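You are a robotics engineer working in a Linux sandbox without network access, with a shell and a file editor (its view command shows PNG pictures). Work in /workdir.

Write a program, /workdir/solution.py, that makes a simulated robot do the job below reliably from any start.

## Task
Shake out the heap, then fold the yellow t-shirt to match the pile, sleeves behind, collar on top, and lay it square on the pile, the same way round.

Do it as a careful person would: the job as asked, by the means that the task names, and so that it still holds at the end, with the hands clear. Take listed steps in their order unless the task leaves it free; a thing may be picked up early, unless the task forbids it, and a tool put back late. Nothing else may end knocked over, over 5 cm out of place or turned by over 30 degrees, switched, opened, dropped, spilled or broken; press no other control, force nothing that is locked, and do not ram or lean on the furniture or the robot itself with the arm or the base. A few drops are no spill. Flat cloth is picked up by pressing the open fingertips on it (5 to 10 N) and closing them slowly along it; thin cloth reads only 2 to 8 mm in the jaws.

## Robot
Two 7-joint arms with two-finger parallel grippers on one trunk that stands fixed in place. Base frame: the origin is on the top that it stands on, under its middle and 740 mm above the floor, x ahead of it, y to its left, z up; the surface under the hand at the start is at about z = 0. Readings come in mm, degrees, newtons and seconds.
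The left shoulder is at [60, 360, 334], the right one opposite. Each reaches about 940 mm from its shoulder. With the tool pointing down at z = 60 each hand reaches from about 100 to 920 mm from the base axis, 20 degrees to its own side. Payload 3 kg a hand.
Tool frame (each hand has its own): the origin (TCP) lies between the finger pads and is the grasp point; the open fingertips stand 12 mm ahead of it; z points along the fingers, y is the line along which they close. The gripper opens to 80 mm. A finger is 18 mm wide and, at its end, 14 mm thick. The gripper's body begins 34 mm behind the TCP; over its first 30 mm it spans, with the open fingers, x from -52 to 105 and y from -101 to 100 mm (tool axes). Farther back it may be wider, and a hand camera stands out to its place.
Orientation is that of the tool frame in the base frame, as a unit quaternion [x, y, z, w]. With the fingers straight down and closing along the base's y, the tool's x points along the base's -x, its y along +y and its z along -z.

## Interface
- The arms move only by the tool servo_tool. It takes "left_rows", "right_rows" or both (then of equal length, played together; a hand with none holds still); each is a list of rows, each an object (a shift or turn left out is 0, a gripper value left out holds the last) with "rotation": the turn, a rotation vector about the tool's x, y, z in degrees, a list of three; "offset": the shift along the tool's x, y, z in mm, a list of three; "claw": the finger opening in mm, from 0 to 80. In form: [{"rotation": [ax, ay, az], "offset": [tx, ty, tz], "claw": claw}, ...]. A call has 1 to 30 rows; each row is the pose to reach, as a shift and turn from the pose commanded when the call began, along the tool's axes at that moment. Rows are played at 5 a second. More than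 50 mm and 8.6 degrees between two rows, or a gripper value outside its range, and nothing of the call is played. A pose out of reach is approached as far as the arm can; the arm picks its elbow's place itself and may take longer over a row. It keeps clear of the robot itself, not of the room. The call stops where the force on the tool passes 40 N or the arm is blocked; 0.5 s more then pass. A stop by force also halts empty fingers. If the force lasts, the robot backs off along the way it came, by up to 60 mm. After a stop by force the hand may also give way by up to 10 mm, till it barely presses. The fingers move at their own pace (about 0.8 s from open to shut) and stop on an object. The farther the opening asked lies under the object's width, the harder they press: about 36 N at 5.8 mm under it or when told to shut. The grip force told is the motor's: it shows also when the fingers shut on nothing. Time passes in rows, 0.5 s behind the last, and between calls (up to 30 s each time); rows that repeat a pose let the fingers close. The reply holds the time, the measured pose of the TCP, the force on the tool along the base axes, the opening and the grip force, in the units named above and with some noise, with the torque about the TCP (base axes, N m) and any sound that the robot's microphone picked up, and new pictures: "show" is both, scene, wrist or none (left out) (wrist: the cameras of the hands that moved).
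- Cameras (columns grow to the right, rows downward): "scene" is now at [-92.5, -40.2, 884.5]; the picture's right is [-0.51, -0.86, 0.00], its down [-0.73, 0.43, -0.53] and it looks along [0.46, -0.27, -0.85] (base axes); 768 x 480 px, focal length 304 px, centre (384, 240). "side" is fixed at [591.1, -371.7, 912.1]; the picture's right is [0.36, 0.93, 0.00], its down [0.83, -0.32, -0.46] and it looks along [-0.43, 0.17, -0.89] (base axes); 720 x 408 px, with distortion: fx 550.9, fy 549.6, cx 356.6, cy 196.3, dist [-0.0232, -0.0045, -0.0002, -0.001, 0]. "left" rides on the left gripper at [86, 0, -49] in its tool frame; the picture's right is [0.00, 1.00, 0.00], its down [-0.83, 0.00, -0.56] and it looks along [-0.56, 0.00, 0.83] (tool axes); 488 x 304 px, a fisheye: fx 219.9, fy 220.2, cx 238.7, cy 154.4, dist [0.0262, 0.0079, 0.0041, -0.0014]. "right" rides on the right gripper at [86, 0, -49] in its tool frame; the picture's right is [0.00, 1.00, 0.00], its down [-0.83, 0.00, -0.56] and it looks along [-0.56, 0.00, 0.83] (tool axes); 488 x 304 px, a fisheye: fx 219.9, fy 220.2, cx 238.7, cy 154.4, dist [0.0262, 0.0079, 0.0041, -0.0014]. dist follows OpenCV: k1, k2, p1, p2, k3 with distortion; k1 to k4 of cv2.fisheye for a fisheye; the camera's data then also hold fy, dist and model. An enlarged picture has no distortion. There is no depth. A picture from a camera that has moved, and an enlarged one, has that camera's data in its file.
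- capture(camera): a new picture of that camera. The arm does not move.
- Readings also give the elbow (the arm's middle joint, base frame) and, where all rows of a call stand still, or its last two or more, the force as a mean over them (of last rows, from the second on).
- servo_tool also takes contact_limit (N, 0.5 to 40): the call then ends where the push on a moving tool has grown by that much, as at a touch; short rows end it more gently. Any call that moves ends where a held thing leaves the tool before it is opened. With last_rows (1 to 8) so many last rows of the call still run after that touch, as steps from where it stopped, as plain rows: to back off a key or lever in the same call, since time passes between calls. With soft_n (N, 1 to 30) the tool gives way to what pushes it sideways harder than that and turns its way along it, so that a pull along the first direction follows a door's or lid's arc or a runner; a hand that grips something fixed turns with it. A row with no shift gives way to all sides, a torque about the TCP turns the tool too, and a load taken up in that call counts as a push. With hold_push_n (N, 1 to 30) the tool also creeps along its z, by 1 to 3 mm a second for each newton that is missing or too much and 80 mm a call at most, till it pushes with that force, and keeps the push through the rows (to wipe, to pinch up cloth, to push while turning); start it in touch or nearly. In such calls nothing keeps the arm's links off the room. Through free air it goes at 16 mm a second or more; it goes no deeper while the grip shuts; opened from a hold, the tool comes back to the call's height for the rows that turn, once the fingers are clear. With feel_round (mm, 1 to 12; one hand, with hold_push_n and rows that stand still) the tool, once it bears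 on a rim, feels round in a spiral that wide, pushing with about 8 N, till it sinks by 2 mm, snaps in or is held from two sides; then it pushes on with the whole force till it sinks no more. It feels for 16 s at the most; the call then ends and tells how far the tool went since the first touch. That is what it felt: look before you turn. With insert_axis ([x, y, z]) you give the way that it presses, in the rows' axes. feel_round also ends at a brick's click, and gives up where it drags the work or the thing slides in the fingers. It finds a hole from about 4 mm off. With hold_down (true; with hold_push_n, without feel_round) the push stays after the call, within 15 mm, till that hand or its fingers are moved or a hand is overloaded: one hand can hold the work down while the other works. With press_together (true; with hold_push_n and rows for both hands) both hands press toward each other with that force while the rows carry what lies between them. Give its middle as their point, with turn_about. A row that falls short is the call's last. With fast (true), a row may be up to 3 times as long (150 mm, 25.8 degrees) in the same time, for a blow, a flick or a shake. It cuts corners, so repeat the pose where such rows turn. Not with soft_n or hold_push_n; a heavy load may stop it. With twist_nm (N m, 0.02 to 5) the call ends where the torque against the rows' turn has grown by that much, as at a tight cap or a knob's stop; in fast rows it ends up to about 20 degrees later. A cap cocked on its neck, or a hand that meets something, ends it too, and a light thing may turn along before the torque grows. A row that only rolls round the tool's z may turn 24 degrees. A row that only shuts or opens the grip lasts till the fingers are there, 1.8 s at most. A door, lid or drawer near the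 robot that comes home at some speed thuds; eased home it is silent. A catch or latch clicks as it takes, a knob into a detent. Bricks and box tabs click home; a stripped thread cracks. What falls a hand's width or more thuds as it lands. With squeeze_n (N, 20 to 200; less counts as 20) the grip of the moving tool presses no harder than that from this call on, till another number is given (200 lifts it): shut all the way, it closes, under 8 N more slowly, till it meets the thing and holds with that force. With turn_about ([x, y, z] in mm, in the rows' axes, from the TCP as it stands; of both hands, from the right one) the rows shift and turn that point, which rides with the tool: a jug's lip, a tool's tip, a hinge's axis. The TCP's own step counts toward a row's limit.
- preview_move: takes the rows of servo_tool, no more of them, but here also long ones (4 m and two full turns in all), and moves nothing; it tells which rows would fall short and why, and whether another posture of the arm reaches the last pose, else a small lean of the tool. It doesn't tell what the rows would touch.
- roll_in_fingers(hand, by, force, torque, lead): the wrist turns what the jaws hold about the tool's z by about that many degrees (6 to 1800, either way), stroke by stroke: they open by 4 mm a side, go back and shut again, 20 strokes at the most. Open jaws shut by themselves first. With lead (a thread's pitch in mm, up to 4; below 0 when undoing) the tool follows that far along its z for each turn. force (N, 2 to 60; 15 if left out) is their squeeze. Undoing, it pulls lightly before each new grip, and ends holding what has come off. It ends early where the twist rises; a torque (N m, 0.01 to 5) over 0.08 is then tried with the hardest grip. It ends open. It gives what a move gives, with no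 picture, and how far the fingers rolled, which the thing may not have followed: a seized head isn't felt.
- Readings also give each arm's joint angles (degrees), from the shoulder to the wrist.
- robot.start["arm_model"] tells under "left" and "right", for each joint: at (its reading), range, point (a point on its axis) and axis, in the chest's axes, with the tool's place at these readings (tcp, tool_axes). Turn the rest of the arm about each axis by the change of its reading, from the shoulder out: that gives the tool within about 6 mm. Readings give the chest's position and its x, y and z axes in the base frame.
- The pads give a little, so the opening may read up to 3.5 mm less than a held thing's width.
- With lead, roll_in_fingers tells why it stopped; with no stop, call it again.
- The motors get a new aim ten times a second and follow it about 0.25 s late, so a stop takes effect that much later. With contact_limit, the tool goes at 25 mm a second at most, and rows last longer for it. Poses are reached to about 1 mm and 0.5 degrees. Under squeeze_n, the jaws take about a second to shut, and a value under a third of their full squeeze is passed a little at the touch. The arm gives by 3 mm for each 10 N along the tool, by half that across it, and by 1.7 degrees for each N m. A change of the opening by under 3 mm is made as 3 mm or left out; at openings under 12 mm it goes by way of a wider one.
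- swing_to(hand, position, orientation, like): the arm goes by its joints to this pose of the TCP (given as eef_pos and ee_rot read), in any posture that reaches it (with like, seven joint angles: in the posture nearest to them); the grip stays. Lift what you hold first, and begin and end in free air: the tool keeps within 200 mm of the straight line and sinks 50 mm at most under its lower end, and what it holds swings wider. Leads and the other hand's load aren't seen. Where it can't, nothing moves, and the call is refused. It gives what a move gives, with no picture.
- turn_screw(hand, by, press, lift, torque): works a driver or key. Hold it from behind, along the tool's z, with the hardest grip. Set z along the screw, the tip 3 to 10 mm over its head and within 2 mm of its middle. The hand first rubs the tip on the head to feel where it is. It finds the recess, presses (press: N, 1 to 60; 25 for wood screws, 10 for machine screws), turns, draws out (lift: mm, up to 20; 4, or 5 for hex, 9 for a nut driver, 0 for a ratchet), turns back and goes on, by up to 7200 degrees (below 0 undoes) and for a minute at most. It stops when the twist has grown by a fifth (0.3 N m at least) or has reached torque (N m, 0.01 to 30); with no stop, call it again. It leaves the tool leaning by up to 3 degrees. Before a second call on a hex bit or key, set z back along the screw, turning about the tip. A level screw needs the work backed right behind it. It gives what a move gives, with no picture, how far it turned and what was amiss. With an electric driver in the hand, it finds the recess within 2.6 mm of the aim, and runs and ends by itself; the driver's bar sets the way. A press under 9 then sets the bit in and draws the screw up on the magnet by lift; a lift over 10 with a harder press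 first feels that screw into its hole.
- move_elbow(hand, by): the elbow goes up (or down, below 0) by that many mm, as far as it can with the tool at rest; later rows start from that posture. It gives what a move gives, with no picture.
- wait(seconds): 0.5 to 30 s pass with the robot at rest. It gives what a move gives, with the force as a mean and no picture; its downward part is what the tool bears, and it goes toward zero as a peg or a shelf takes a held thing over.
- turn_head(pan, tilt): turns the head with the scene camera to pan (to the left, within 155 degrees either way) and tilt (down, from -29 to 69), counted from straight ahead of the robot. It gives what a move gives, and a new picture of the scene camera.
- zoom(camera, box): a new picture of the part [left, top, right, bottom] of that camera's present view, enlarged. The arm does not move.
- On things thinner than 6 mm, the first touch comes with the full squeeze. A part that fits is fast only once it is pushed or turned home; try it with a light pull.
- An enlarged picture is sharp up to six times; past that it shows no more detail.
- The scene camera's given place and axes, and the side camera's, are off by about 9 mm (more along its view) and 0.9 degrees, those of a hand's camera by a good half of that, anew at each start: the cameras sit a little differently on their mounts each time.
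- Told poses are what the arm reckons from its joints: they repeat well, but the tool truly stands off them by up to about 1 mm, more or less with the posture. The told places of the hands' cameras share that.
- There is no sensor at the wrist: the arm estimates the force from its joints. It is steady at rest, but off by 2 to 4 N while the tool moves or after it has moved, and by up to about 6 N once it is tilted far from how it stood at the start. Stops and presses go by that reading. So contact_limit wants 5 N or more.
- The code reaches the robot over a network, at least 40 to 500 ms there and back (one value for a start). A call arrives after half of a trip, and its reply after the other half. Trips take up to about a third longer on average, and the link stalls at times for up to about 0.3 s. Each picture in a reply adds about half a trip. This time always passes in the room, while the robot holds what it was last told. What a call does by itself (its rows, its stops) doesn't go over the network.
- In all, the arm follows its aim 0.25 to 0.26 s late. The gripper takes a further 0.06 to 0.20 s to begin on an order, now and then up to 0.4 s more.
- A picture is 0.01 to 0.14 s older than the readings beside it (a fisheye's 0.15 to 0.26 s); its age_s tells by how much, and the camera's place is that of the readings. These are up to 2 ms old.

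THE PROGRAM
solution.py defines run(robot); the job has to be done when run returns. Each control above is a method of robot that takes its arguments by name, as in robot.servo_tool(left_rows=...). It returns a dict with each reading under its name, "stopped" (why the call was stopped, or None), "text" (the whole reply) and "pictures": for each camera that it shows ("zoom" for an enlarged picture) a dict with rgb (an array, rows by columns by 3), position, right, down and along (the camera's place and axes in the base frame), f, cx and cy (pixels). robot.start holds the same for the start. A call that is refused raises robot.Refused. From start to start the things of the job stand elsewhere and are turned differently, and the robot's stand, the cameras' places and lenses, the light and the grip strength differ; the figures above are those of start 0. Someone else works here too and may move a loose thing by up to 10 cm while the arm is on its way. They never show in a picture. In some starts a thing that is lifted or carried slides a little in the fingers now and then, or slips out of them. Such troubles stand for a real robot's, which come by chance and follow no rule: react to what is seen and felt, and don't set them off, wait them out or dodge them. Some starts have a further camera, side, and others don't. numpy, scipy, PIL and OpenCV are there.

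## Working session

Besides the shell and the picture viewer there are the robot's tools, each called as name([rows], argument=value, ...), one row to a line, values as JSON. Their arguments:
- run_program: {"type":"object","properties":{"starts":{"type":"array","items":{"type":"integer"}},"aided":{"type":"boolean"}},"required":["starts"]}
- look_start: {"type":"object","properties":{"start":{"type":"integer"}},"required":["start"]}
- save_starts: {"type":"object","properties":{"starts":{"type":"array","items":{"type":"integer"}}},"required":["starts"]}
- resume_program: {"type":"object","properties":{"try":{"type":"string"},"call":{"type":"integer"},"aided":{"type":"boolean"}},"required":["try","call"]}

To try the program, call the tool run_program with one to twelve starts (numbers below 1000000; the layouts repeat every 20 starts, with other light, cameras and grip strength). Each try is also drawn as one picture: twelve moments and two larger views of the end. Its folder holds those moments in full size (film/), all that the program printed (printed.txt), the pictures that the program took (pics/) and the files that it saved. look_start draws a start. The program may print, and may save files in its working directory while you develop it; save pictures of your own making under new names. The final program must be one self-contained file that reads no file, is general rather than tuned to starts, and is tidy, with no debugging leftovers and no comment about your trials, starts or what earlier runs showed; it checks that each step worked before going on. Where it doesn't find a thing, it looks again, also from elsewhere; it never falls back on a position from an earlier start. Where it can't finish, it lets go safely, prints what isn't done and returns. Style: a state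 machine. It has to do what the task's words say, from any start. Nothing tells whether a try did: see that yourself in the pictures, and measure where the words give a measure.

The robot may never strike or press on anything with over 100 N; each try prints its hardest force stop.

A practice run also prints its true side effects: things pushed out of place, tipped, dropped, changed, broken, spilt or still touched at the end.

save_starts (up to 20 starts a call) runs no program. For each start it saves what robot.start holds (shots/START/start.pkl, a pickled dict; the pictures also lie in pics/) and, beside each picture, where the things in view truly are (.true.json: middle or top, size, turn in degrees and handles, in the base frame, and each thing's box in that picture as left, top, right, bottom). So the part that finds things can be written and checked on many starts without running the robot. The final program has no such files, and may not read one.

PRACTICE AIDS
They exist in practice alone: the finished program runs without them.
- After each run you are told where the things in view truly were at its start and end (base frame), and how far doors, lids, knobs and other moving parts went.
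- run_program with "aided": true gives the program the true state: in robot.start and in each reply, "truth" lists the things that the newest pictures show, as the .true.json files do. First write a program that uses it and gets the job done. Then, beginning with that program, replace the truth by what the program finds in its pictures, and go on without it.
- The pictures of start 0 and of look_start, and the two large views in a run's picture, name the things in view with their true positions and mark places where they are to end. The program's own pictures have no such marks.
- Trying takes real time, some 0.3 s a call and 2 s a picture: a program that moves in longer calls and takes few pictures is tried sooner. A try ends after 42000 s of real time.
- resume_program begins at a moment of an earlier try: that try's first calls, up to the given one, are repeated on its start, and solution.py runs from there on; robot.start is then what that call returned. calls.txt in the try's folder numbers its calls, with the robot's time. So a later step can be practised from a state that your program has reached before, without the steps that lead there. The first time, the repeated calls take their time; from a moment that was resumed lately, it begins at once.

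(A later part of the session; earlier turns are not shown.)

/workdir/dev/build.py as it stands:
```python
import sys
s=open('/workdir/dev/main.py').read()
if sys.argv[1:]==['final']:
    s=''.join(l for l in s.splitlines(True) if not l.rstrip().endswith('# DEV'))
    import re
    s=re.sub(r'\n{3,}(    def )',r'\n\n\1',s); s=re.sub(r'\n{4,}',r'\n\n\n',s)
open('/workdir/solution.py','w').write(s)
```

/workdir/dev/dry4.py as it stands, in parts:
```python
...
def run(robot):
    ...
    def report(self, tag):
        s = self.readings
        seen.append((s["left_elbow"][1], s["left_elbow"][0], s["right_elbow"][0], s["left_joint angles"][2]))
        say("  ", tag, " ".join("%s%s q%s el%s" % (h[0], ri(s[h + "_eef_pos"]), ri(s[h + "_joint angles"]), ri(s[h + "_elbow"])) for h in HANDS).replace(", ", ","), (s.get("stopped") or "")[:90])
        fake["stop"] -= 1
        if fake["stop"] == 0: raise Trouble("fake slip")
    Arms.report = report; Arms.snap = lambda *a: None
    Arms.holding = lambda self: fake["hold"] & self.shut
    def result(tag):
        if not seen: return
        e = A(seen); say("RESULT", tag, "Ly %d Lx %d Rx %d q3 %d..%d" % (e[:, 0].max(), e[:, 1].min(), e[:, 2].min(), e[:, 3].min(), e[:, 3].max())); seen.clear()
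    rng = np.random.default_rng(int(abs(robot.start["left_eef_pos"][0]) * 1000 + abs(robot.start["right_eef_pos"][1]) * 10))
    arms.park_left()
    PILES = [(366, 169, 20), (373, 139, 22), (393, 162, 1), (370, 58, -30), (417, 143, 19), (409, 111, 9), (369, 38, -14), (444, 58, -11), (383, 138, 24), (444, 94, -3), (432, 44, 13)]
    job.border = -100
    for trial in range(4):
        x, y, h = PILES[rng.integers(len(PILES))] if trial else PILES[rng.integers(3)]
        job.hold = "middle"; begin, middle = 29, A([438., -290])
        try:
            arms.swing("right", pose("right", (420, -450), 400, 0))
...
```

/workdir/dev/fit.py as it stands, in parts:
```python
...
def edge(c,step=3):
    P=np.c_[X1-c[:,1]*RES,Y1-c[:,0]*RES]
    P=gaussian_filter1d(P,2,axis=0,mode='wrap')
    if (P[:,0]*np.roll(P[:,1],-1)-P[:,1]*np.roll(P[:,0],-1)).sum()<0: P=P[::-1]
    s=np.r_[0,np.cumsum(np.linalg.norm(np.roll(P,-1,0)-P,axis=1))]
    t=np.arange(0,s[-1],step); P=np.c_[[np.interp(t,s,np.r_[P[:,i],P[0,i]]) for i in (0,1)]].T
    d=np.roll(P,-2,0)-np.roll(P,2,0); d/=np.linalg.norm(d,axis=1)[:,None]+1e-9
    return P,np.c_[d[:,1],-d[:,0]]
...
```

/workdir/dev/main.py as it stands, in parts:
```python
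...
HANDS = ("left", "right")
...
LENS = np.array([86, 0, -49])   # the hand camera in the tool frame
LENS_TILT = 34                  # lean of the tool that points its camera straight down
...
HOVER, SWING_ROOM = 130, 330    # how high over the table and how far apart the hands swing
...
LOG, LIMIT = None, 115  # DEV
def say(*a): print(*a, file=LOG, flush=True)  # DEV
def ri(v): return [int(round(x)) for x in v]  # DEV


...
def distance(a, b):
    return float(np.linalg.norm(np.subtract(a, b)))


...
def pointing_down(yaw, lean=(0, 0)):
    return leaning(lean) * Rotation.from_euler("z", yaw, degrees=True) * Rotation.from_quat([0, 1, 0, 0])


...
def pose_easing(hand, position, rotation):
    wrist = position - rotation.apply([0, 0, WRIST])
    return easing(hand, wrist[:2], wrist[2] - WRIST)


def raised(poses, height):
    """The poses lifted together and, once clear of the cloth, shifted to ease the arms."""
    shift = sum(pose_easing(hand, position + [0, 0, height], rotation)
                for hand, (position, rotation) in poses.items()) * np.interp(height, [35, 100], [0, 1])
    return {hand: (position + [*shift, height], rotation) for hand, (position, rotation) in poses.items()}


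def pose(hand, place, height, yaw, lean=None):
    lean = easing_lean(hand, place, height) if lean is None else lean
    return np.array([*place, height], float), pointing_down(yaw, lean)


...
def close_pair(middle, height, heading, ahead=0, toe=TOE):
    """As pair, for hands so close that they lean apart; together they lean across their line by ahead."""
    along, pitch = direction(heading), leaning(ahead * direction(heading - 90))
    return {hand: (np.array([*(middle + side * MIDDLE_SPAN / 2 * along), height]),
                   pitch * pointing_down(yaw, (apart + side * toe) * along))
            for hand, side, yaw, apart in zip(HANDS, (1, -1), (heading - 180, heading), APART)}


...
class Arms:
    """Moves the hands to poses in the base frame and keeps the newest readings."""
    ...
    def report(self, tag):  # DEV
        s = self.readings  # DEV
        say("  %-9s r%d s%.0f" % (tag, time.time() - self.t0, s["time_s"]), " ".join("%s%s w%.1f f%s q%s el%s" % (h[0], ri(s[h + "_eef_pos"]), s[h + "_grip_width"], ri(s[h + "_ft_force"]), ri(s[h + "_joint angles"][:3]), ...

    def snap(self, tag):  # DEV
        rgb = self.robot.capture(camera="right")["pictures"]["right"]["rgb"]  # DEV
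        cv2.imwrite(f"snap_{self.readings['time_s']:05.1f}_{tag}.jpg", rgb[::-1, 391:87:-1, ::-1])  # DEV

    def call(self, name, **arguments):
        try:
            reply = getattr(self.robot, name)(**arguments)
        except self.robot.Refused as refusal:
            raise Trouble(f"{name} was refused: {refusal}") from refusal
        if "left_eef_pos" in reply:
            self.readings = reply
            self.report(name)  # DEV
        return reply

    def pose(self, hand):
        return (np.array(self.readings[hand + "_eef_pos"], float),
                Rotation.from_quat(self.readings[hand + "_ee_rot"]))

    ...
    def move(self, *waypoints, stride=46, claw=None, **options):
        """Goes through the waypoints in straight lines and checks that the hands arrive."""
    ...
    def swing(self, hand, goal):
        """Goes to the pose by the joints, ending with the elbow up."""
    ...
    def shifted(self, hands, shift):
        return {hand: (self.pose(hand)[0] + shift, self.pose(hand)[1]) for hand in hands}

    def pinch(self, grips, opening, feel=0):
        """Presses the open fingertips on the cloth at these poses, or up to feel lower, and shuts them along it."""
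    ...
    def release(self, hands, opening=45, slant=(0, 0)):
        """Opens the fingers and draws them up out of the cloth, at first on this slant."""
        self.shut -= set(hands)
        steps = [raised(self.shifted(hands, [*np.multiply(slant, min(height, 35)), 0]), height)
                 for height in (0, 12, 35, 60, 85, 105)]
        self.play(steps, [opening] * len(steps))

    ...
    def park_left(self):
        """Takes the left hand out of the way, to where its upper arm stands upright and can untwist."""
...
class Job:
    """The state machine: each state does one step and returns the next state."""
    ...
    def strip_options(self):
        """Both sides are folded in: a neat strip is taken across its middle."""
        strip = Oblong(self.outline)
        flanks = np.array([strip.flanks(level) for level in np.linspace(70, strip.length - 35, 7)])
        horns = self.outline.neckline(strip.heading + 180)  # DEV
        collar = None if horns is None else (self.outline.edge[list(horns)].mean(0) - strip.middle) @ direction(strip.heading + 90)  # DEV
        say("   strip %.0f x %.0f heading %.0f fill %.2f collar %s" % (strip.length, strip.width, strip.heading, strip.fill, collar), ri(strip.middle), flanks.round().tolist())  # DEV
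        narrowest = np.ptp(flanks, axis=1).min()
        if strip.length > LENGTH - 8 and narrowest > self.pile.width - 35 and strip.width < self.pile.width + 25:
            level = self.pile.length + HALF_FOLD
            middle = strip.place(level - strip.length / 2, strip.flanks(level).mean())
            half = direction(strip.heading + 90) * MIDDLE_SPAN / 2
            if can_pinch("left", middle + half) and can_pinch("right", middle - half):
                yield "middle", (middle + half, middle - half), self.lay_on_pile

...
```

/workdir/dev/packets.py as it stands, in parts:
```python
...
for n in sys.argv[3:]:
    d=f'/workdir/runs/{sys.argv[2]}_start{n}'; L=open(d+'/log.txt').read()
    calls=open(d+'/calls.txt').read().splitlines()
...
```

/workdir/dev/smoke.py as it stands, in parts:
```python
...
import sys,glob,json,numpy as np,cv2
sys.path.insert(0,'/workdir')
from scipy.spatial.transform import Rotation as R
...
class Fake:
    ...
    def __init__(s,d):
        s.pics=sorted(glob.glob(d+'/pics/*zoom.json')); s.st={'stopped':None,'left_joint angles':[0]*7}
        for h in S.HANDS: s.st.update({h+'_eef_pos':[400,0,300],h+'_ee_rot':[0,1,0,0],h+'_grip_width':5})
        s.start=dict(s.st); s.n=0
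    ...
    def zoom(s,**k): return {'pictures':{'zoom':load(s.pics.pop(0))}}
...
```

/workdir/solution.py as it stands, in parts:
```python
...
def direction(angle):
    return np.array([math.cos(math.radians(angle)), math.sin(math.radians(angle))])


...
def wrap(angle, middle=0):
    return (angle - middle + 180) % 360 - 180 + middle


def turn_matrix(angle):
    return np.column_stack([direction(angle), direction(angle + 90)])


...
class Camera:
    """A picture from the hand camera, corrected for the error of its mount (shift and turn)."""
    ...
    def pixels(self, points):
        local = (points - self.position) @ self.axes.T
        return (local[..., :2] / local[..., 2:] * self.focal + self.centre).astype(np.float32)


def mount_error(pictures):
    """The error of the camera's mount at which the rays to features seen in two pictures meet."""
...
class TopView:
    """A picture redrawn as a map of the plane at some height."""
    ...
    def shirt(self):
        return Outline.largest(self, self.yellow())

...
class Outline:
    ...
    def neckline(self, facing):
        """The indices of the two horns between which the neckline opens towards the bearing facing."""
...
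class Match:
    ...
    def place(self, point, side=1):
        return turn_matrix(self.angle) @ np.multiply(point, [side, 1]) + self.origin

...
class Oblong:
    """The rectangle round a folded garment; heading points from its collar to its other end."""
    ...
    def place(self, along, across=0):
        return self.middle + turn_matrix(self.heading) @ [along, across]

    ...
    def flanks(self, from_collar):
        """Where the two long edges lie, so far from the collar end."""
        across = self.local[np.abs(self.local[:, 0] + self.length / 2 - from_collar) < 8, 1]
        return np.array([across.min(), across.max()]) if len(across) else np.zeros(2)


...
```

```bash
cd /workdir
cat > dev/judge.py <<'EOF'
"""python3 dev/judge.py out.png RUN start:x,y,yaw[:k] ... : the last (or k-th) view of the packet, with the true pile and +-25 mm drawn."""
import sys,glob,json,numpy as np,cv2,os
sys.path.insert(0,'/workdir')
import solution as S
def load(p):
    d=json.load(open(p)); d['rgb']=cv2.imread(p.replace('.json','.png'))[:,:,::-1].copy(); return d
def gain(im): return np.clip(im*(235/np.percentile(im,99)),0,255).astype(np.uint8)
ims=[]; SC=1.6
for a in sys.argv[3:]:
    n,t,*k=a.split(':'); x,y,yaw=map(float,t.split(',')); d=f'/workdir/runs/{sys.argv[2]}_start{n}'
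    z=sorted(glob.glob(d+'/pics/*zoom.json')); err=S.mount_error([load(p) for p in z[:5]])
    cam=S.Camera(load(f'{d}/pics/{k[0]}_zoom.json' if k else z[-1]),err); T=S.turn_matrix(yaw-90); c=np.array([x,y])
    o=S.TopView(cam,68).shirt(); e=(o.edge-c)@T
    g=np.moveaxis(np.mgrid[:int(320*SC),:int(270*SC)],0,-1)/SC; loc=np.array([160,135])-g
    im=gain(cv2.remap(cam.rgb,cam.pixels(np.dstack([loc@T.T+c,np.full(loc.shape[:2],68)])),None,cv2.INTER_CUBIC))
    for m,col in ((0,(255,0,0)),(25,(0,0,255)),(-25,(0,0,255))):
        cv2.rectangle(im,(int((135-94.5-m)*SC),int((160-114.5-m)*SC)),(int((135+94.5+m)*SC),int((160+114.5+m)*SC)),col,1)
    cv2.putText(im,n,(5,20),0,0.7,(255,255,255),2); ims.append(im[:,:,::-1])
    h=o.neckline(yaw+90); out=[-e[:,0].min()-114.5,e[:,0].max()-114.5,-e[:,1].min()-94.5,e[:,1].max()-94.5]
    print(n,'size %.0f x %.0f'%tuple(np.ptp(e,axis=0)),'beyond pile (collar,far,right,left)',np.round(out).astype(int),'collar off pile middle %s'%(h and round(e[list(h),1].mean())),'skew %.1f'%((S.Oblong(o).heading-yaw+90+90)%180-90),'fill %.2f'%(o.area/np.ptp(e,axis=0).prod()))
C=int(os.environ.get('C',4)); ims+=[np.zeros_like(ims[0])]*(-len(ims)%C)
cv2.imwrite(sys.argv[1],np.vstack([np.hstack(ims[i:i+C]) for i in range(0,len(ims),C)]))
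EOF
python3 dev/judge.py /tmp/j.png 025 100:420,117,103 101:393,162,91 102:370,40,78 103:422,75,68 104:409,111,99 105:373,139,112 106:418,143,109 107:383,138,114 108:443,94,87 109:370,58,60 110:433,101,78 111:423,61,93; cmp solution.py dev/final_025.py && echo same
```

```text
100 size 225 x 180 beyond pile (collar,far,right,left) [ 1 -5 -5 -4] collar off pile middle 10 skew 0.6 fill 0.91
101 size 231 x 188 beyond pile (collar,far,right,left) [ 2  1  2 -3] collar off pile middle -16 skew 3.4 fill 0.88
102 size 219 x 200 beyond pile (collar,far,right,left) [-6 -4  5  6] collar off pile middle 16 skew 0.9 fill 0.87
103 size 226 x 184 beyond pile (collar,far,right,left) [ 1 -4 -1 -4] collar off pile middle -1 skew -0.4 fill 0.89
104 size 220 x 188 beyond pile (collar,far,right,left) [-3 -6  1 -2] collar off pile middle -22 skew -0.8 fill 0.90
105 size 231 x 190 beyond pile (collar,far,right,left) [ 9 -7  4 -3] collar off pile middle 5 skew 1.7 fill 0.88
106 size 226 x 183 beyond pile (collar,far,right,left) [ 1 -4 -1 -4] collar off pile middle 0 skew -1.3 fill 0.91
107 size 224 x 197 beyond pile (collar,far,right,left) [-3 -1  2  6] collar off pile middle -4 skew -0.4 fill 0.88
108 size 229 x 179 beyond pile (collar,far,right,left) [ 4 -4 -1 -9] collar off pile middle -9 skew 1.3 fill 0.89
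109 size 222 x 180 beyond pile (collar,far,right,left) [-1 -7 -1 -9] collar off pile middle -19 skew 2.1 fill 0.90
110 size 228 x 180 beyond pile (collar,far,right,left) [ 1 -2 -3 -6] collar off pile middle -1 skew -1.5 fill 0.90
111 size 230 x 190 beyond pile (collar,far,right,left) [-3  3  6 -5] collar off pile middle -7 skew 4.1 fill 0.88
same
```

View /tmp/j.png

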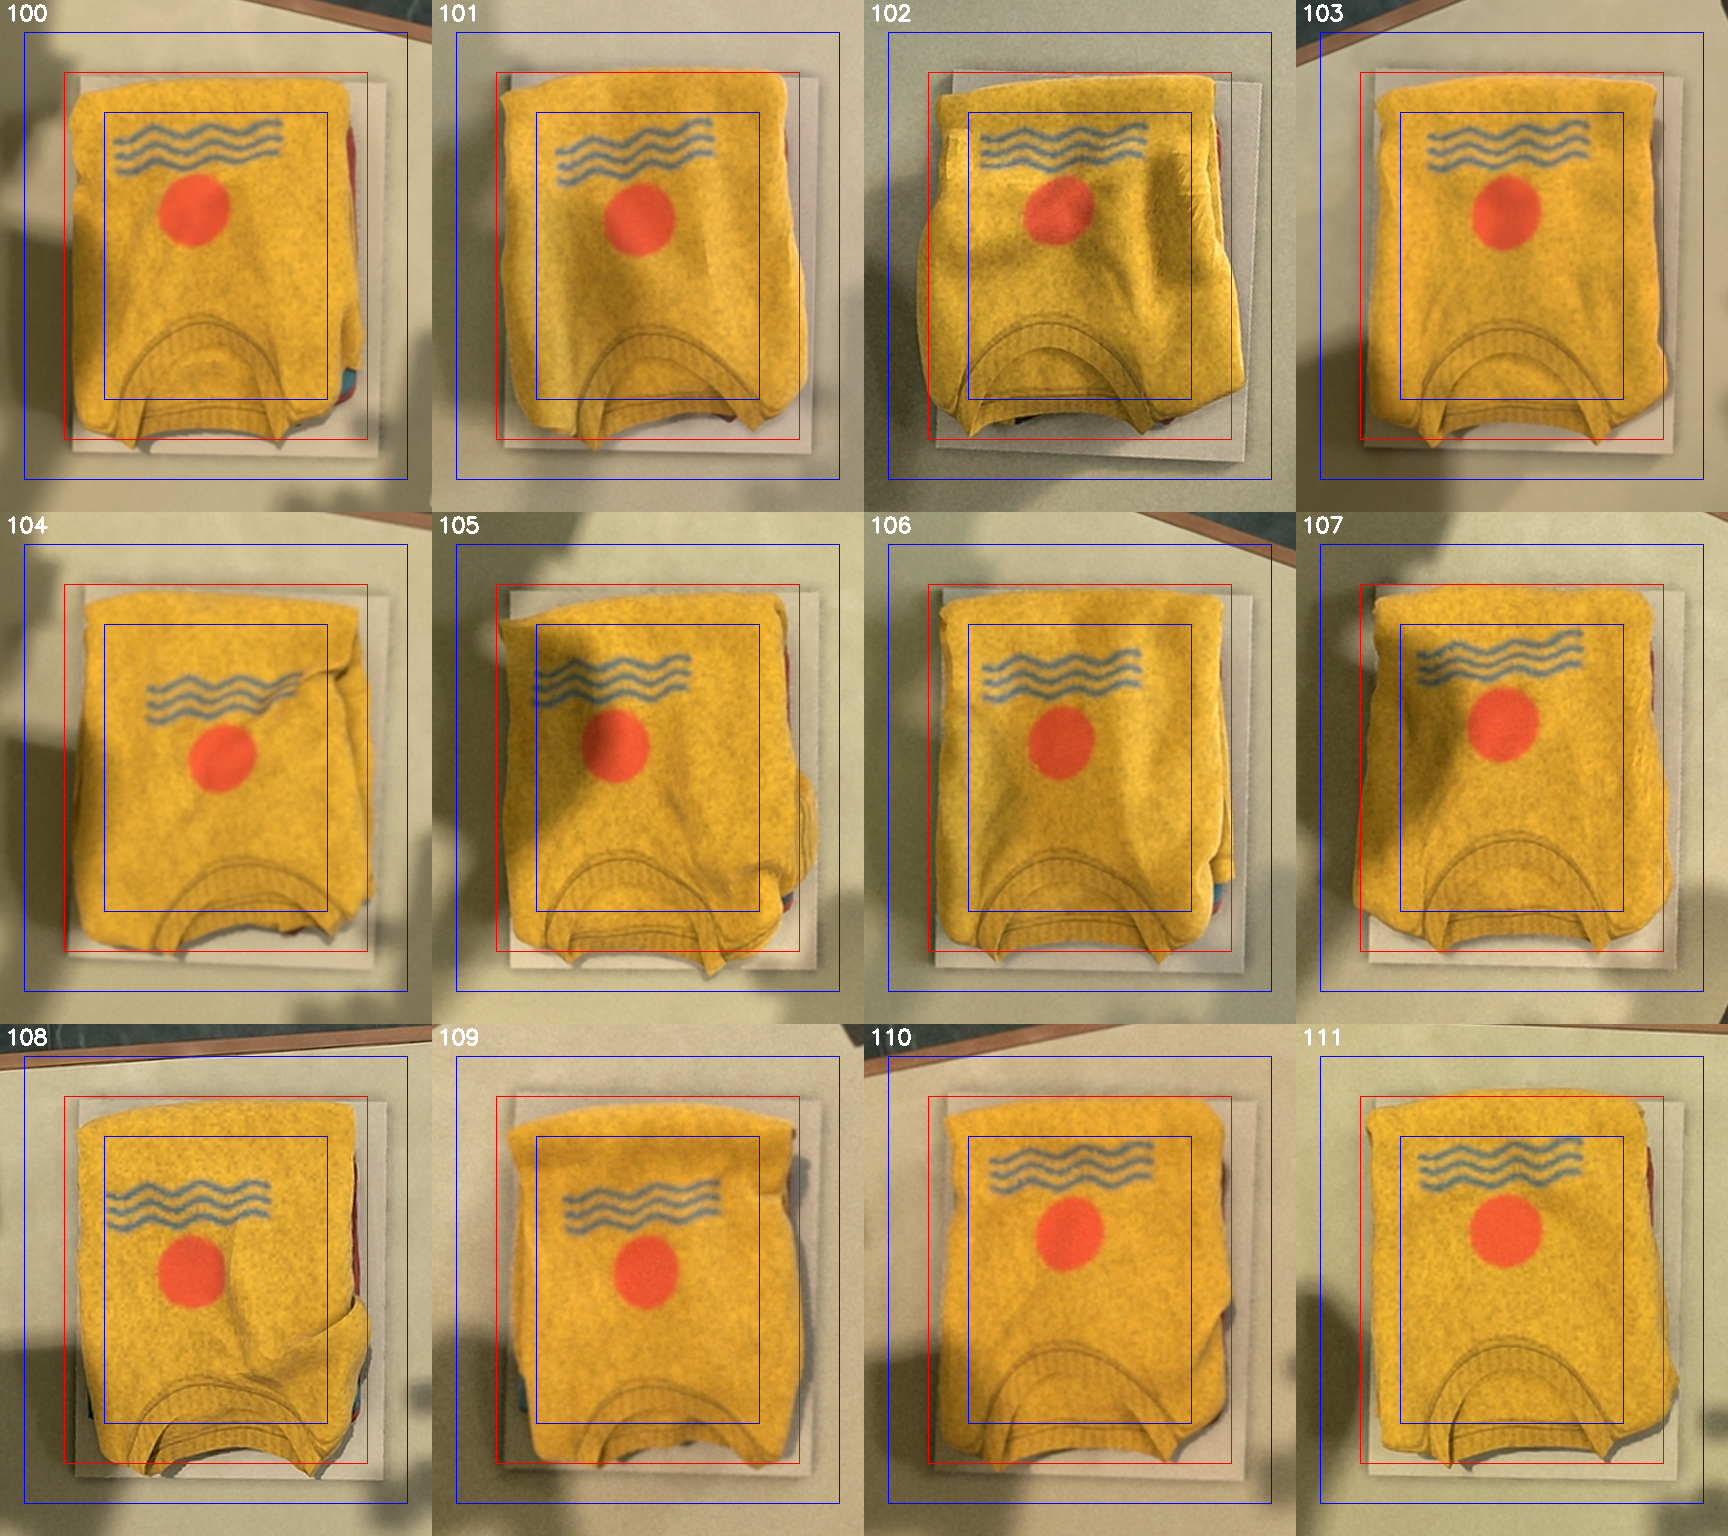

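```bash
cd /workdir; ls runs/025_start108 runs/025_start108/film; python3 -c "
import cv2;print(cv2.imread('runs/025_start108/film.png').shape)"; awk '{print $4}' runs/025_start100/calls.txt | sed -n '108,169p' | tr '\n' ' '; echo; ls runs/025_start108/pics | grep zoom.png | tr '\n' ' '
```

```text
runs/025_start108:
calls.txt
film
film.png
pics
printed.txt
solution.py

runs/025_start108/film:
00_0s.png
01_36s.png
02_64s.png
03_105s.png
04_160s.png
05_227s.png
06_284s.png
07_408s.png
08_569s.png
09_747s.png
10_834s.png
11_942s.png
(1000, 1280, 3)
wait zoom swing_to swing_to servo_tool servo_tool servo_tool swing_to swing_to wait zoom swing_to wait zoom swing_to wait zoom swing_to wait zoom swing_to swing_to servo_tool servo_tool servo_tool swing_to swing_to wait zoom swing_to wait zoom swing_to wait zoom swing_to wait zoom swing_to swing_to servo_tool servo_tool servo_tool servo_tool move_elbow servo_tool servo_tool servo_tool servo_tool servo_tool servo_tool servo_tool servo_tool servo_tool servo_tool servo_tool servo_tool servo_tool swing_to swing_to wait zoom 
005_zoom.png 008_zoom.png 013_zoom.png 016_zoom.png 020_zoom.png 024_zoom.png 027_zoom.png 031_zoom.png 034_zoom.png 046_zoom.png 061_zoom.png 081_zoom.png 100_zoom.png 119_zoom.png 139_zoom.png 142_zoom.png 145_zoom.png 148_zoom.png 174_zoom.png 177_zoom.png 181_zoom.png 194_zoom.png 211_zoom.png 223_zoom.png 240_zoom.png 252_zoom.png 268_zoom.png 285_zoom.png 297_zoom.png 313_zoom.png 325_zoom.png 341_zoom.png 357_zoom.png 373_zoom.png 389_zoom.png 406_zoom.png 409_zoom.png 412_zoom.png 415_zoom.png 439_zoom.png 
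```

View /workdir/runs/025_start108/film.png

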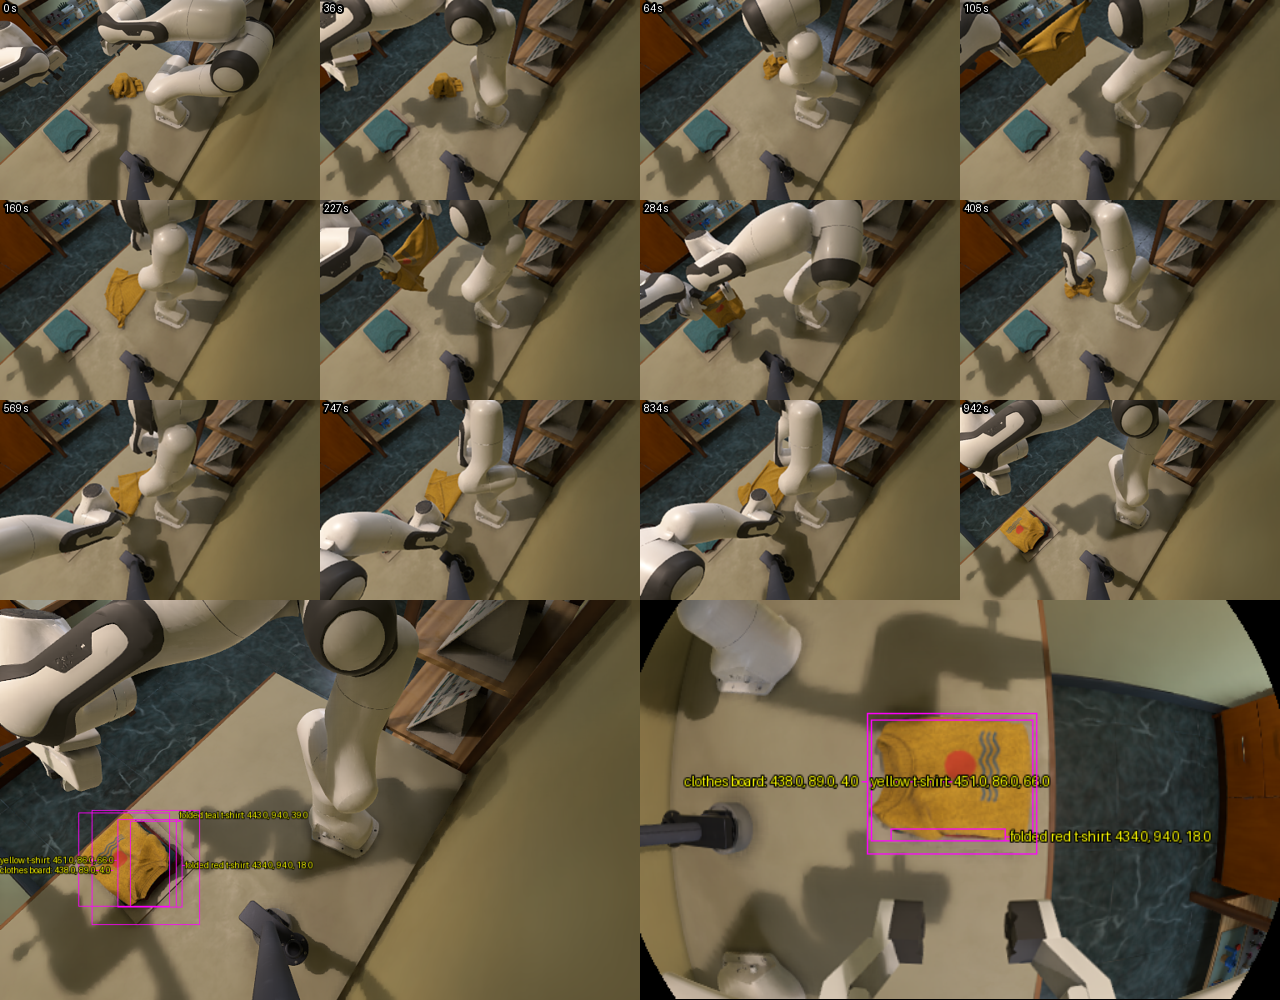

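```bash
cd /workdir; cat > dev/oblique.py <<'EOF'
"""python3 dev/oblique.py out.png RUN start... : the packet in the last film frame, enlarged."""
import sys,glob,cv2,numpy as np
ims=[]
for n in sys.argv[3:]:
    im=cv2.imread(sorted(glob.glob(f'/workdir/runs/{sys.argv[2]}_start{n}/film/*.png'))[-1]); b,g,r=np.moveaxis(cv2.GaussianBlur(im,(0,0),1).astype(float)+2,-1,0)
    m=((b<0.3*g)&(g>0.55*r)&(g<r)&(r>50)).astype(np.uint8); k,l,st,c=cv2.connectedComponentsWithStats(cv2.morphologyEx(m,cv2.MORPH_OPEN,np.ones((5,5))))
    c=c[1+st[1:,4].argmax()] if k>1 else np.array(im.shape[1::-1])/2; w=int(im.shape[1]*0.24)
    cr=cv2.getRectSubPix(im,(w,w),tuple(map(float,c))); cr=cv2.resize(np.clip(cr*(235/np.percentile(cr,99)),0,255).astype(np.uint8),(400,400),interpolation=cv2.INTER_CUBIC)
    cv2.putText(cr,n,(5,22),0,0.7,(255,255,255),2); ims.append(cr)
ims+=[np.zeros_like(ims[0])]*(-len(ims)%4)
cv2.imwrite(sys.argv[1],np.vstack([np.hstack(ims[i:i+4]) for i in range(0,len(ims),4)]))
EOF
python3 dev/oblique.py /tmp/o.png 025 $(seq 100 111); C=1 python3 dev/judge.py /tmp/j2.png 025 108:443,94,87:174
```

```text
108 size 226 x 189 beyond pile (collar,far,right,left) [ 0 -4 -1  0] collar off pile middle 19 skew 0.2 fill 0.89
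```

View /tmp/o.png

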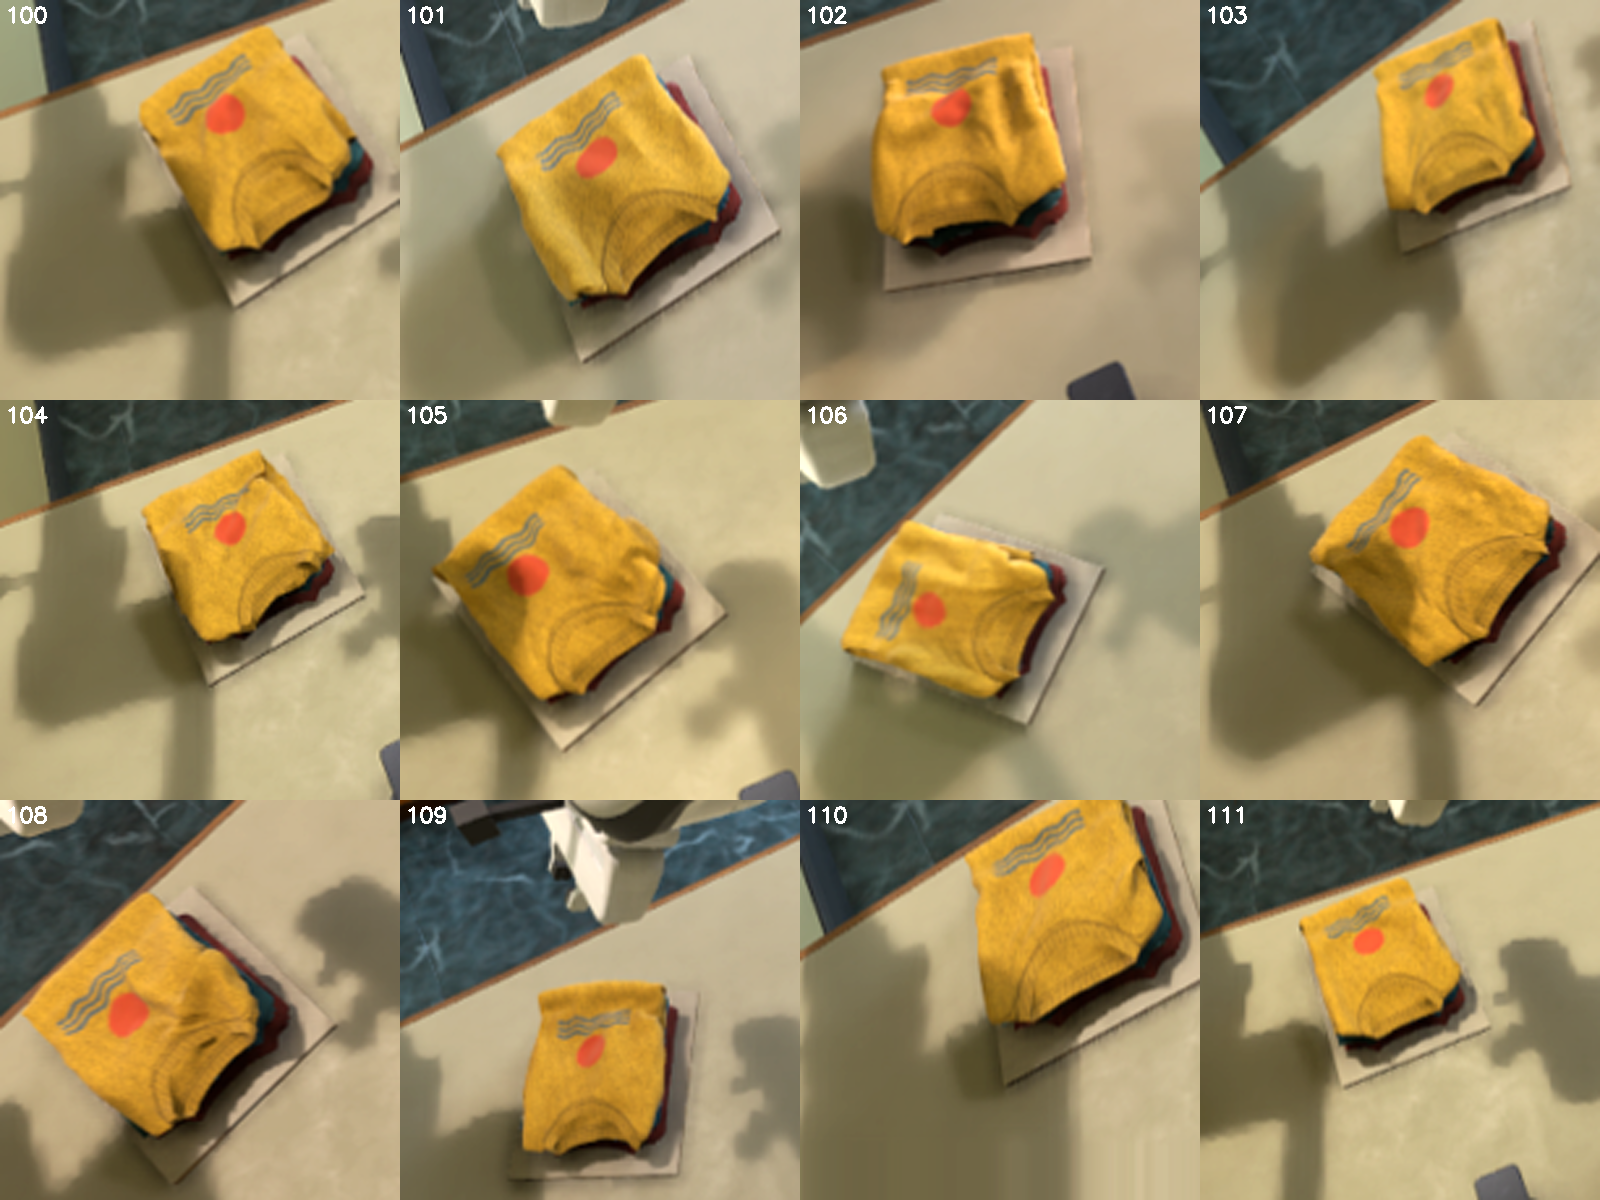

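View /tmp/j2.png

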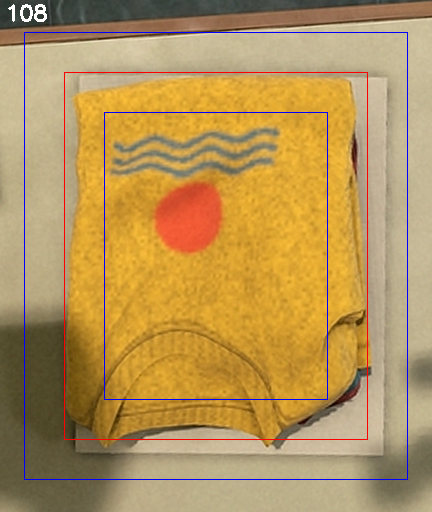

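```bash
cd /workdir; cat > dev/t_strip.py <<'EOF'
import sys,glob,json,numpy as np,cv2
sys.path.insert(0,'/workdir')
import solution as S
def load(p):
    d=json.load(open(p)); d['rgb']=cv2.imread(p.replace('.json','.png'))[:,:,::-1].copy(); return d
for n in sys.argv[2:]:
    z=sorted(glob.glob(f'/workdir/runs/{sys.argv[1]}_start{n}/pics/*zoom.json')); err=S.mount_error([load(p) for p in z[:5]])
    pos=[json.load(open(p))['position'] for p in z]
    for i in range(8,len(z)-1):
        if abs(pos[i][2]-649)<5 and abs(pos[i+1][2]-560)<5:
            o=S.TopView(S.Camera(load(z[i]),err),5).shirt(); s=S.Oblong(o); m=s.place(230-s.length/2,s.flanks(230).mean()); h=o.neckline(s.heading+180)
            print(n,z[i][-13:-10],'%.0f x %.0f'%(s.length,s.width),'line %.0f'%S.wrap(s.heading+90),m.round(),'collar',h and round((o.edge[list(h)].mean(0)-s.middle)@S.direction(s.heading+90)))
EOF
python3 dev/t_strip.py 025 $(seq 100 111); sed -n '108,150p' runs/025_start100/calls.txt | tr '\n' ';'; echo; grep -h -B3 "near the other" runs/0*/log.txt | cut -c1-250 | head -30
```

```text
100 129 443 x 177 line 27 [ 442. -298.] collar 3
100 150 443 x 178 line 28 [ 441. -298.] collar 4
100 170 443 x 178 line 28 [ 442. -298.] collar 3
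101 110 443 x 178 line 27 [ 437. -288.] collar -9
102 130 446 x 179 line 28 [ 436. -294.] collar -6
103 109 438 x 181 line 27 [ 444. -296.] collar 3
104 111 443 x 187 line 25 [ 435. -294.] collar -13
105 175 433 x 183 line 30 [ 439. -289.] collar -2
106 140 439 x 181 line 27 [ 439. -285.] collar -10
107 221 441 x 184 line 28 [ 439. -288.] collar -7
108 139 442 x 178 line 29 [ 438. -287.] collar 3
108 406 439 x 182 line 28 [ 438. -288.] collar -11
109 288 436 x 172 line 28 [ 440. -299.] collar -6
110 109 441 x 177 line 27 [ 441. -289.] collar -1
111 112 443 x 180 line 29 [ 432. -284.] collar 2
108 247.0 s wait;109 247.2 s zoom;110 252.0 s swing_to;111 254.6 s swing_to;112 258.0 s servo_tool;113 259.4 s servo_tool;114 261.5 s servo_tool;115 264.2 s swing_to;116 267.6 s swing_to;117 268.7 s wait;118 268.9 s zoom;119 272.6 s swing_to;120 273.7 s wait;121 273.9 s zoom;122 275.1 s swing_to;123 276.3 s wait;124 276.4 s zoom;125 277.8 s swing_to;126 278.9 s wait;127 279.1 s zoom;128 283.9 s swing_to;129 287.3 s swing_to;130 290.4 s servo_tool;131 291.8 s servo_tool;132 293.8 s servo_tool;133 297.3 s swing_to;134 300.8 s swing_to;135 301.9 s wait;136 302.1 s zoom;137 305.8 s swing_to;138 306.9 s wait;139 307.1 s zoom;140 308.4 s swing_to;141 309.5 s wait;142 309.6 s zoom;143 311.2 s swing_to;144 312.3 s wait;145 312.5 s zoom;146 317.3 s swing_to;147 320.6 s swing_to;148 324.2 s servo_tool;149 328.1 s servo_tool;150 328.9 s servo_tool;
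pinch r1757 s 84.5 [([553, -219, 16], 2.3, [0, 1, 6]), ([461, -459, 16], 2.2, [-1, 2, 6])] None ([[216, -507, 10], [451, -477, 1], [566, -225, 1], [259, -156, 24]], 0.68)
raised r1823 s 87.9 [([450, -239, 468], 2.2, [0, -1, -1]), ([452, -499, 469], 2.2, [3, 2, -3])] None ([[479, -554, 208], [474, -518, 409], [473, -249, 447], [371, -369, 32]], 0.24)
laid r1937 s 93.7 [([214, -240, 25], 2.2, [2, 1, -2]), ([214, -500, 24], 2.2, [1, 2, 0])] None ([[451, -559, 2], [255, -515, 10], [232, -242, 13], [557, -370, 1]], 0.68)
released r1986 s 96.4 [([215, -240, 100], 44.6, [1, 0, 0]), ([215, -500, 99], 44.8, [2, 0, 0])] stopped in row 4 (left hand): the arm was blocked (arm near the other arm); the commanded pose is now the measured one ([[451, -559, 2], [262, -515, 4], [
--
pinch r2717 s 147.7 [([222, -117, 15], 2.9, [0, 0, 6]), ([470, -197, 16], 2.3, [1, 0, 6])] None ([[505, -482, 11], [486, -193, 1], [219, -106, 2], [222, -578, 7]], 0.72)
raised r2826 s 152.0 [([449, -241, 467], 2.5, [0, 1, -1]), ([449, -500, 468], 2.3, [2, 1, -2])] None ([[417, -538, 172], [451, -519, 433], [455, -233, 453], [402, -338, 12]], 0.18)
laid r2954 s 157.6 [([213, -240, 25], 2.5, [2, 1, 0]), ([212, -500, 25], 2.3, [1, 1, 0])] None ([[429, -545, 2], [226, -518, 12], [217, -231, 11], [602, -329, 1]], 0.7)
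released r3008 s 160.2 [([213, -241, 93], 45.4, [1, -1, -1]), ([213, -500, 92], 44.6, [1, 0, 1])] stopped in row 4 (left hand): the arm was blocked (arm near the other arm); the commanded pose is now the measured one ([[429, -545, 2], [238, -520, 11]
--
raised r4133 s 226.3 [([452, -248, 466], 3.1, [-2, 0, 0]), ([452, -494, 467], 3.3, [0, -1, 0])] None ([[457, -518, 455], [429, -576, 170], [438, -316, 1], [453, -249, 456]], 0.13)
shaken r4167 s 228.4 [([482, -248, 486], 3.1, [0, 1, 0]), ([522, -494, 517], 3.3, [0, -1, 0])] None ([[527, -518, 505], [469, -522, 215], [498, -364, 26], [482, -249, 476]], 0.14)
laid r4324 s 233.9 [([214, -248, 25], 3.1, [2, 1, 2]), ([214, -493, 25], 3.3, [0, -1, 1])] None ([[215, -514, 7], [421, -516, 2], [637, -295, -8], [215, -249, 15]], 0.7)
released r4386 s 236.0 [([215, -248, 71], 44.9, [-1, 2, 0]), ([214, -492, 70], 44.4, [0, -1, 1])] stopped in row 4 (left hand): the arm was blocked (arm near the other arm); the commanded pose is now the measured one ([[199, -513, 5], [421, -516, 2],
--
swing?   l p[430, -149, 130] e1 q[-6, 65, 74, 104, -69, 69, -89] el[363, 310, 445] 
1        l p[429, -151, 19] e1 q[0, 73, 64, 101, -76, 62, -87] el[373, 288, 392] | r p[290, -151, 20] e1 q[-56, -40, 121, 158, 92, 33, -20] el[-15, -127, 550] 
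2        l p[471, -169, 251] e1 q[-4, 69, 88, 91, -69, 88, -94] el[361, 298, 443] | r p[329, -169, 250] e1 q[-19, -54, 56, 160, 47, 67, -1] el[-136, -220, 555] 
3        l p[476, -170, 330] e141 q[0, 78, 105, 83, -80, 106, -94] el[365, 278, 418] | r p[336, -169, 326] e144 q[-20, -57, 47, 152, 39, 77, 0] el[-142, -224, 552] stopped in row 4 (left hand): the arm was blocked (arm near the other arm); the comman
```

```bash
cd /workdir
cat > dev/dry5.py <<'EOF'

def run(robot):
    global LOG, MIDDLE_SPAN, APART; LOG = open("log.txt", "w")
    job = Job(robot); arms = job.arms; A = np.array
    def report(self, tag):
        s = self.readings
        say("  ", tag, "%.1f" % s["time_s"], " ".join("%s%s q%s el%s" % (h[0], ri(s[h + "_eef_pos"]), ri(s[h + "_joint angles"]), ri(s[h + "_elbow"])) for h in HANDS).replace(", ", ","), (s.get("stopped") or "")[:90])
    Arms.report = report
    rng = np.random.default_rng(int(abs(robot.start["left_eef_pos"][0]) * 1000 + abs(robot.start["right_eef_pos"][1]) * 10) + int(robot.start["pictures"]["scene"]["rgb"].sum() % 1000))
    arms.park_left()
    arms.pinch({"right": pose("right", (370, -325), 70, 0)}, 50, feel=70)
    arms.move(arms.shifted(["right"], [0, 0, 120]), {"right": pose("right", (400, -420), 420, 0)}, {"right": pose("right", (380, -640), 380, 0)}, {"right": pose("right", (380, -620), 80, 0)})
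    arms.release(["right"])
    for case in range(3):
        middle, heading = [(A([442., -298]), 27), (A([446., -304]), 24), (A([442., -308]), 29), (A([448., -296]), 27), (A([436., -298]), 23)][rng.integers(5) if case else 0]
        for variant in rng.permutation(["now", "slow", "span128", "lean15"]):
            MIDDLE_SPAN, APART = 128 if variant == "span128" else 122, (15, -3) if variant == "lean15" else (13, -2)
            arms.park_left()
            rotation = pointing_down(-90, direction(-90) * LENS_TILT)
            arms.swing("right", (A([480., 77, 480]) - rotation.apply(LENS), rotation))
            grips = close_pair(middle, 0, heading, toe=0); hover = raised(grips, HOVER); room = SWING_ROOM - MIDDLE_SPAN
            try:
                arms.swing("right", (hover["right"][0] + [0.2 * room, -room, 0], hover["right"][1]))
                arms.swing("left", hover["left"])
                if variant == "slow":
                    arms.move(hover, claw=74); arms.move(*(raised(grips, height) for height in (60, 33, 21)), stride=20)
                else:
                    arms.move(hover, *(raised(grips, height) for height in (60, 33, 21)), claw=74)
                say("RESULT", variant, ri(middle), heading, "ok", ri([distance(arms.pose(h)[0], raised(grips, 21)[h][0]) for h in HANDS]), "q3", ri([arms.readings[h + "_joint angles"][2] for h in HANDS]))
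            except Trouble as t:
                say("RESULT", variant, ri(middle), heading, "TROUBLE", str(t)[:80], "q3", ri([arms.readings[h + "_joint angles"][2] for h in HANDS]))
            try: arms.release(HANDS)
            except Trouble as t: say("RESULT release", str(t)[:80]); arms.move(arms.shifted(["right"], [0, -100, 60]), may_stop=True)
EOF
python3 dev/build.py; cat dev/dry5.py >> solution.py; python3 -m py_compile solution.py && echo ok; python3 - <<'EOF'
import sys; sys.path.insert(0,'/workdir/dev')
import main as M, numpy as np
g=M.close_pair(np.array([442.,-298]),0,27,toe=0)
for h in (130,60,33,21): print(h,{k:v[0].round() for k,v in M.raised(g,h).items()},{k:M.pose_easing(k,*v).round() for k,v in M.raised(g,h).items()})
EOF
```

```text
ok
130 {'left': array([ 503., -270.,  130.]), 'right': array([ 394., -325.,  130.])} {'left': array([ 0., -0.]), 'right': array([0., 0.])}
60 {'left': array([ 496., -270.,   60.]), 'right': array([ 388., -326.,   60.])} {'left': array([-0.,  0.]), 'right': array([0., 0.])}
33 {'left': array([ 496., -270.,   33.]), 'right': array([ 388., -326.,   33.])} {'left': array([-2.,  3.]), 'right': array([0., 0.])}
21 {'left': array([ 496., -270.,   21.]), 'right': array([ 388., -326.,   21.])} {'left': array([-3.,  4.]), 'right': array([0., 0.])}
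```

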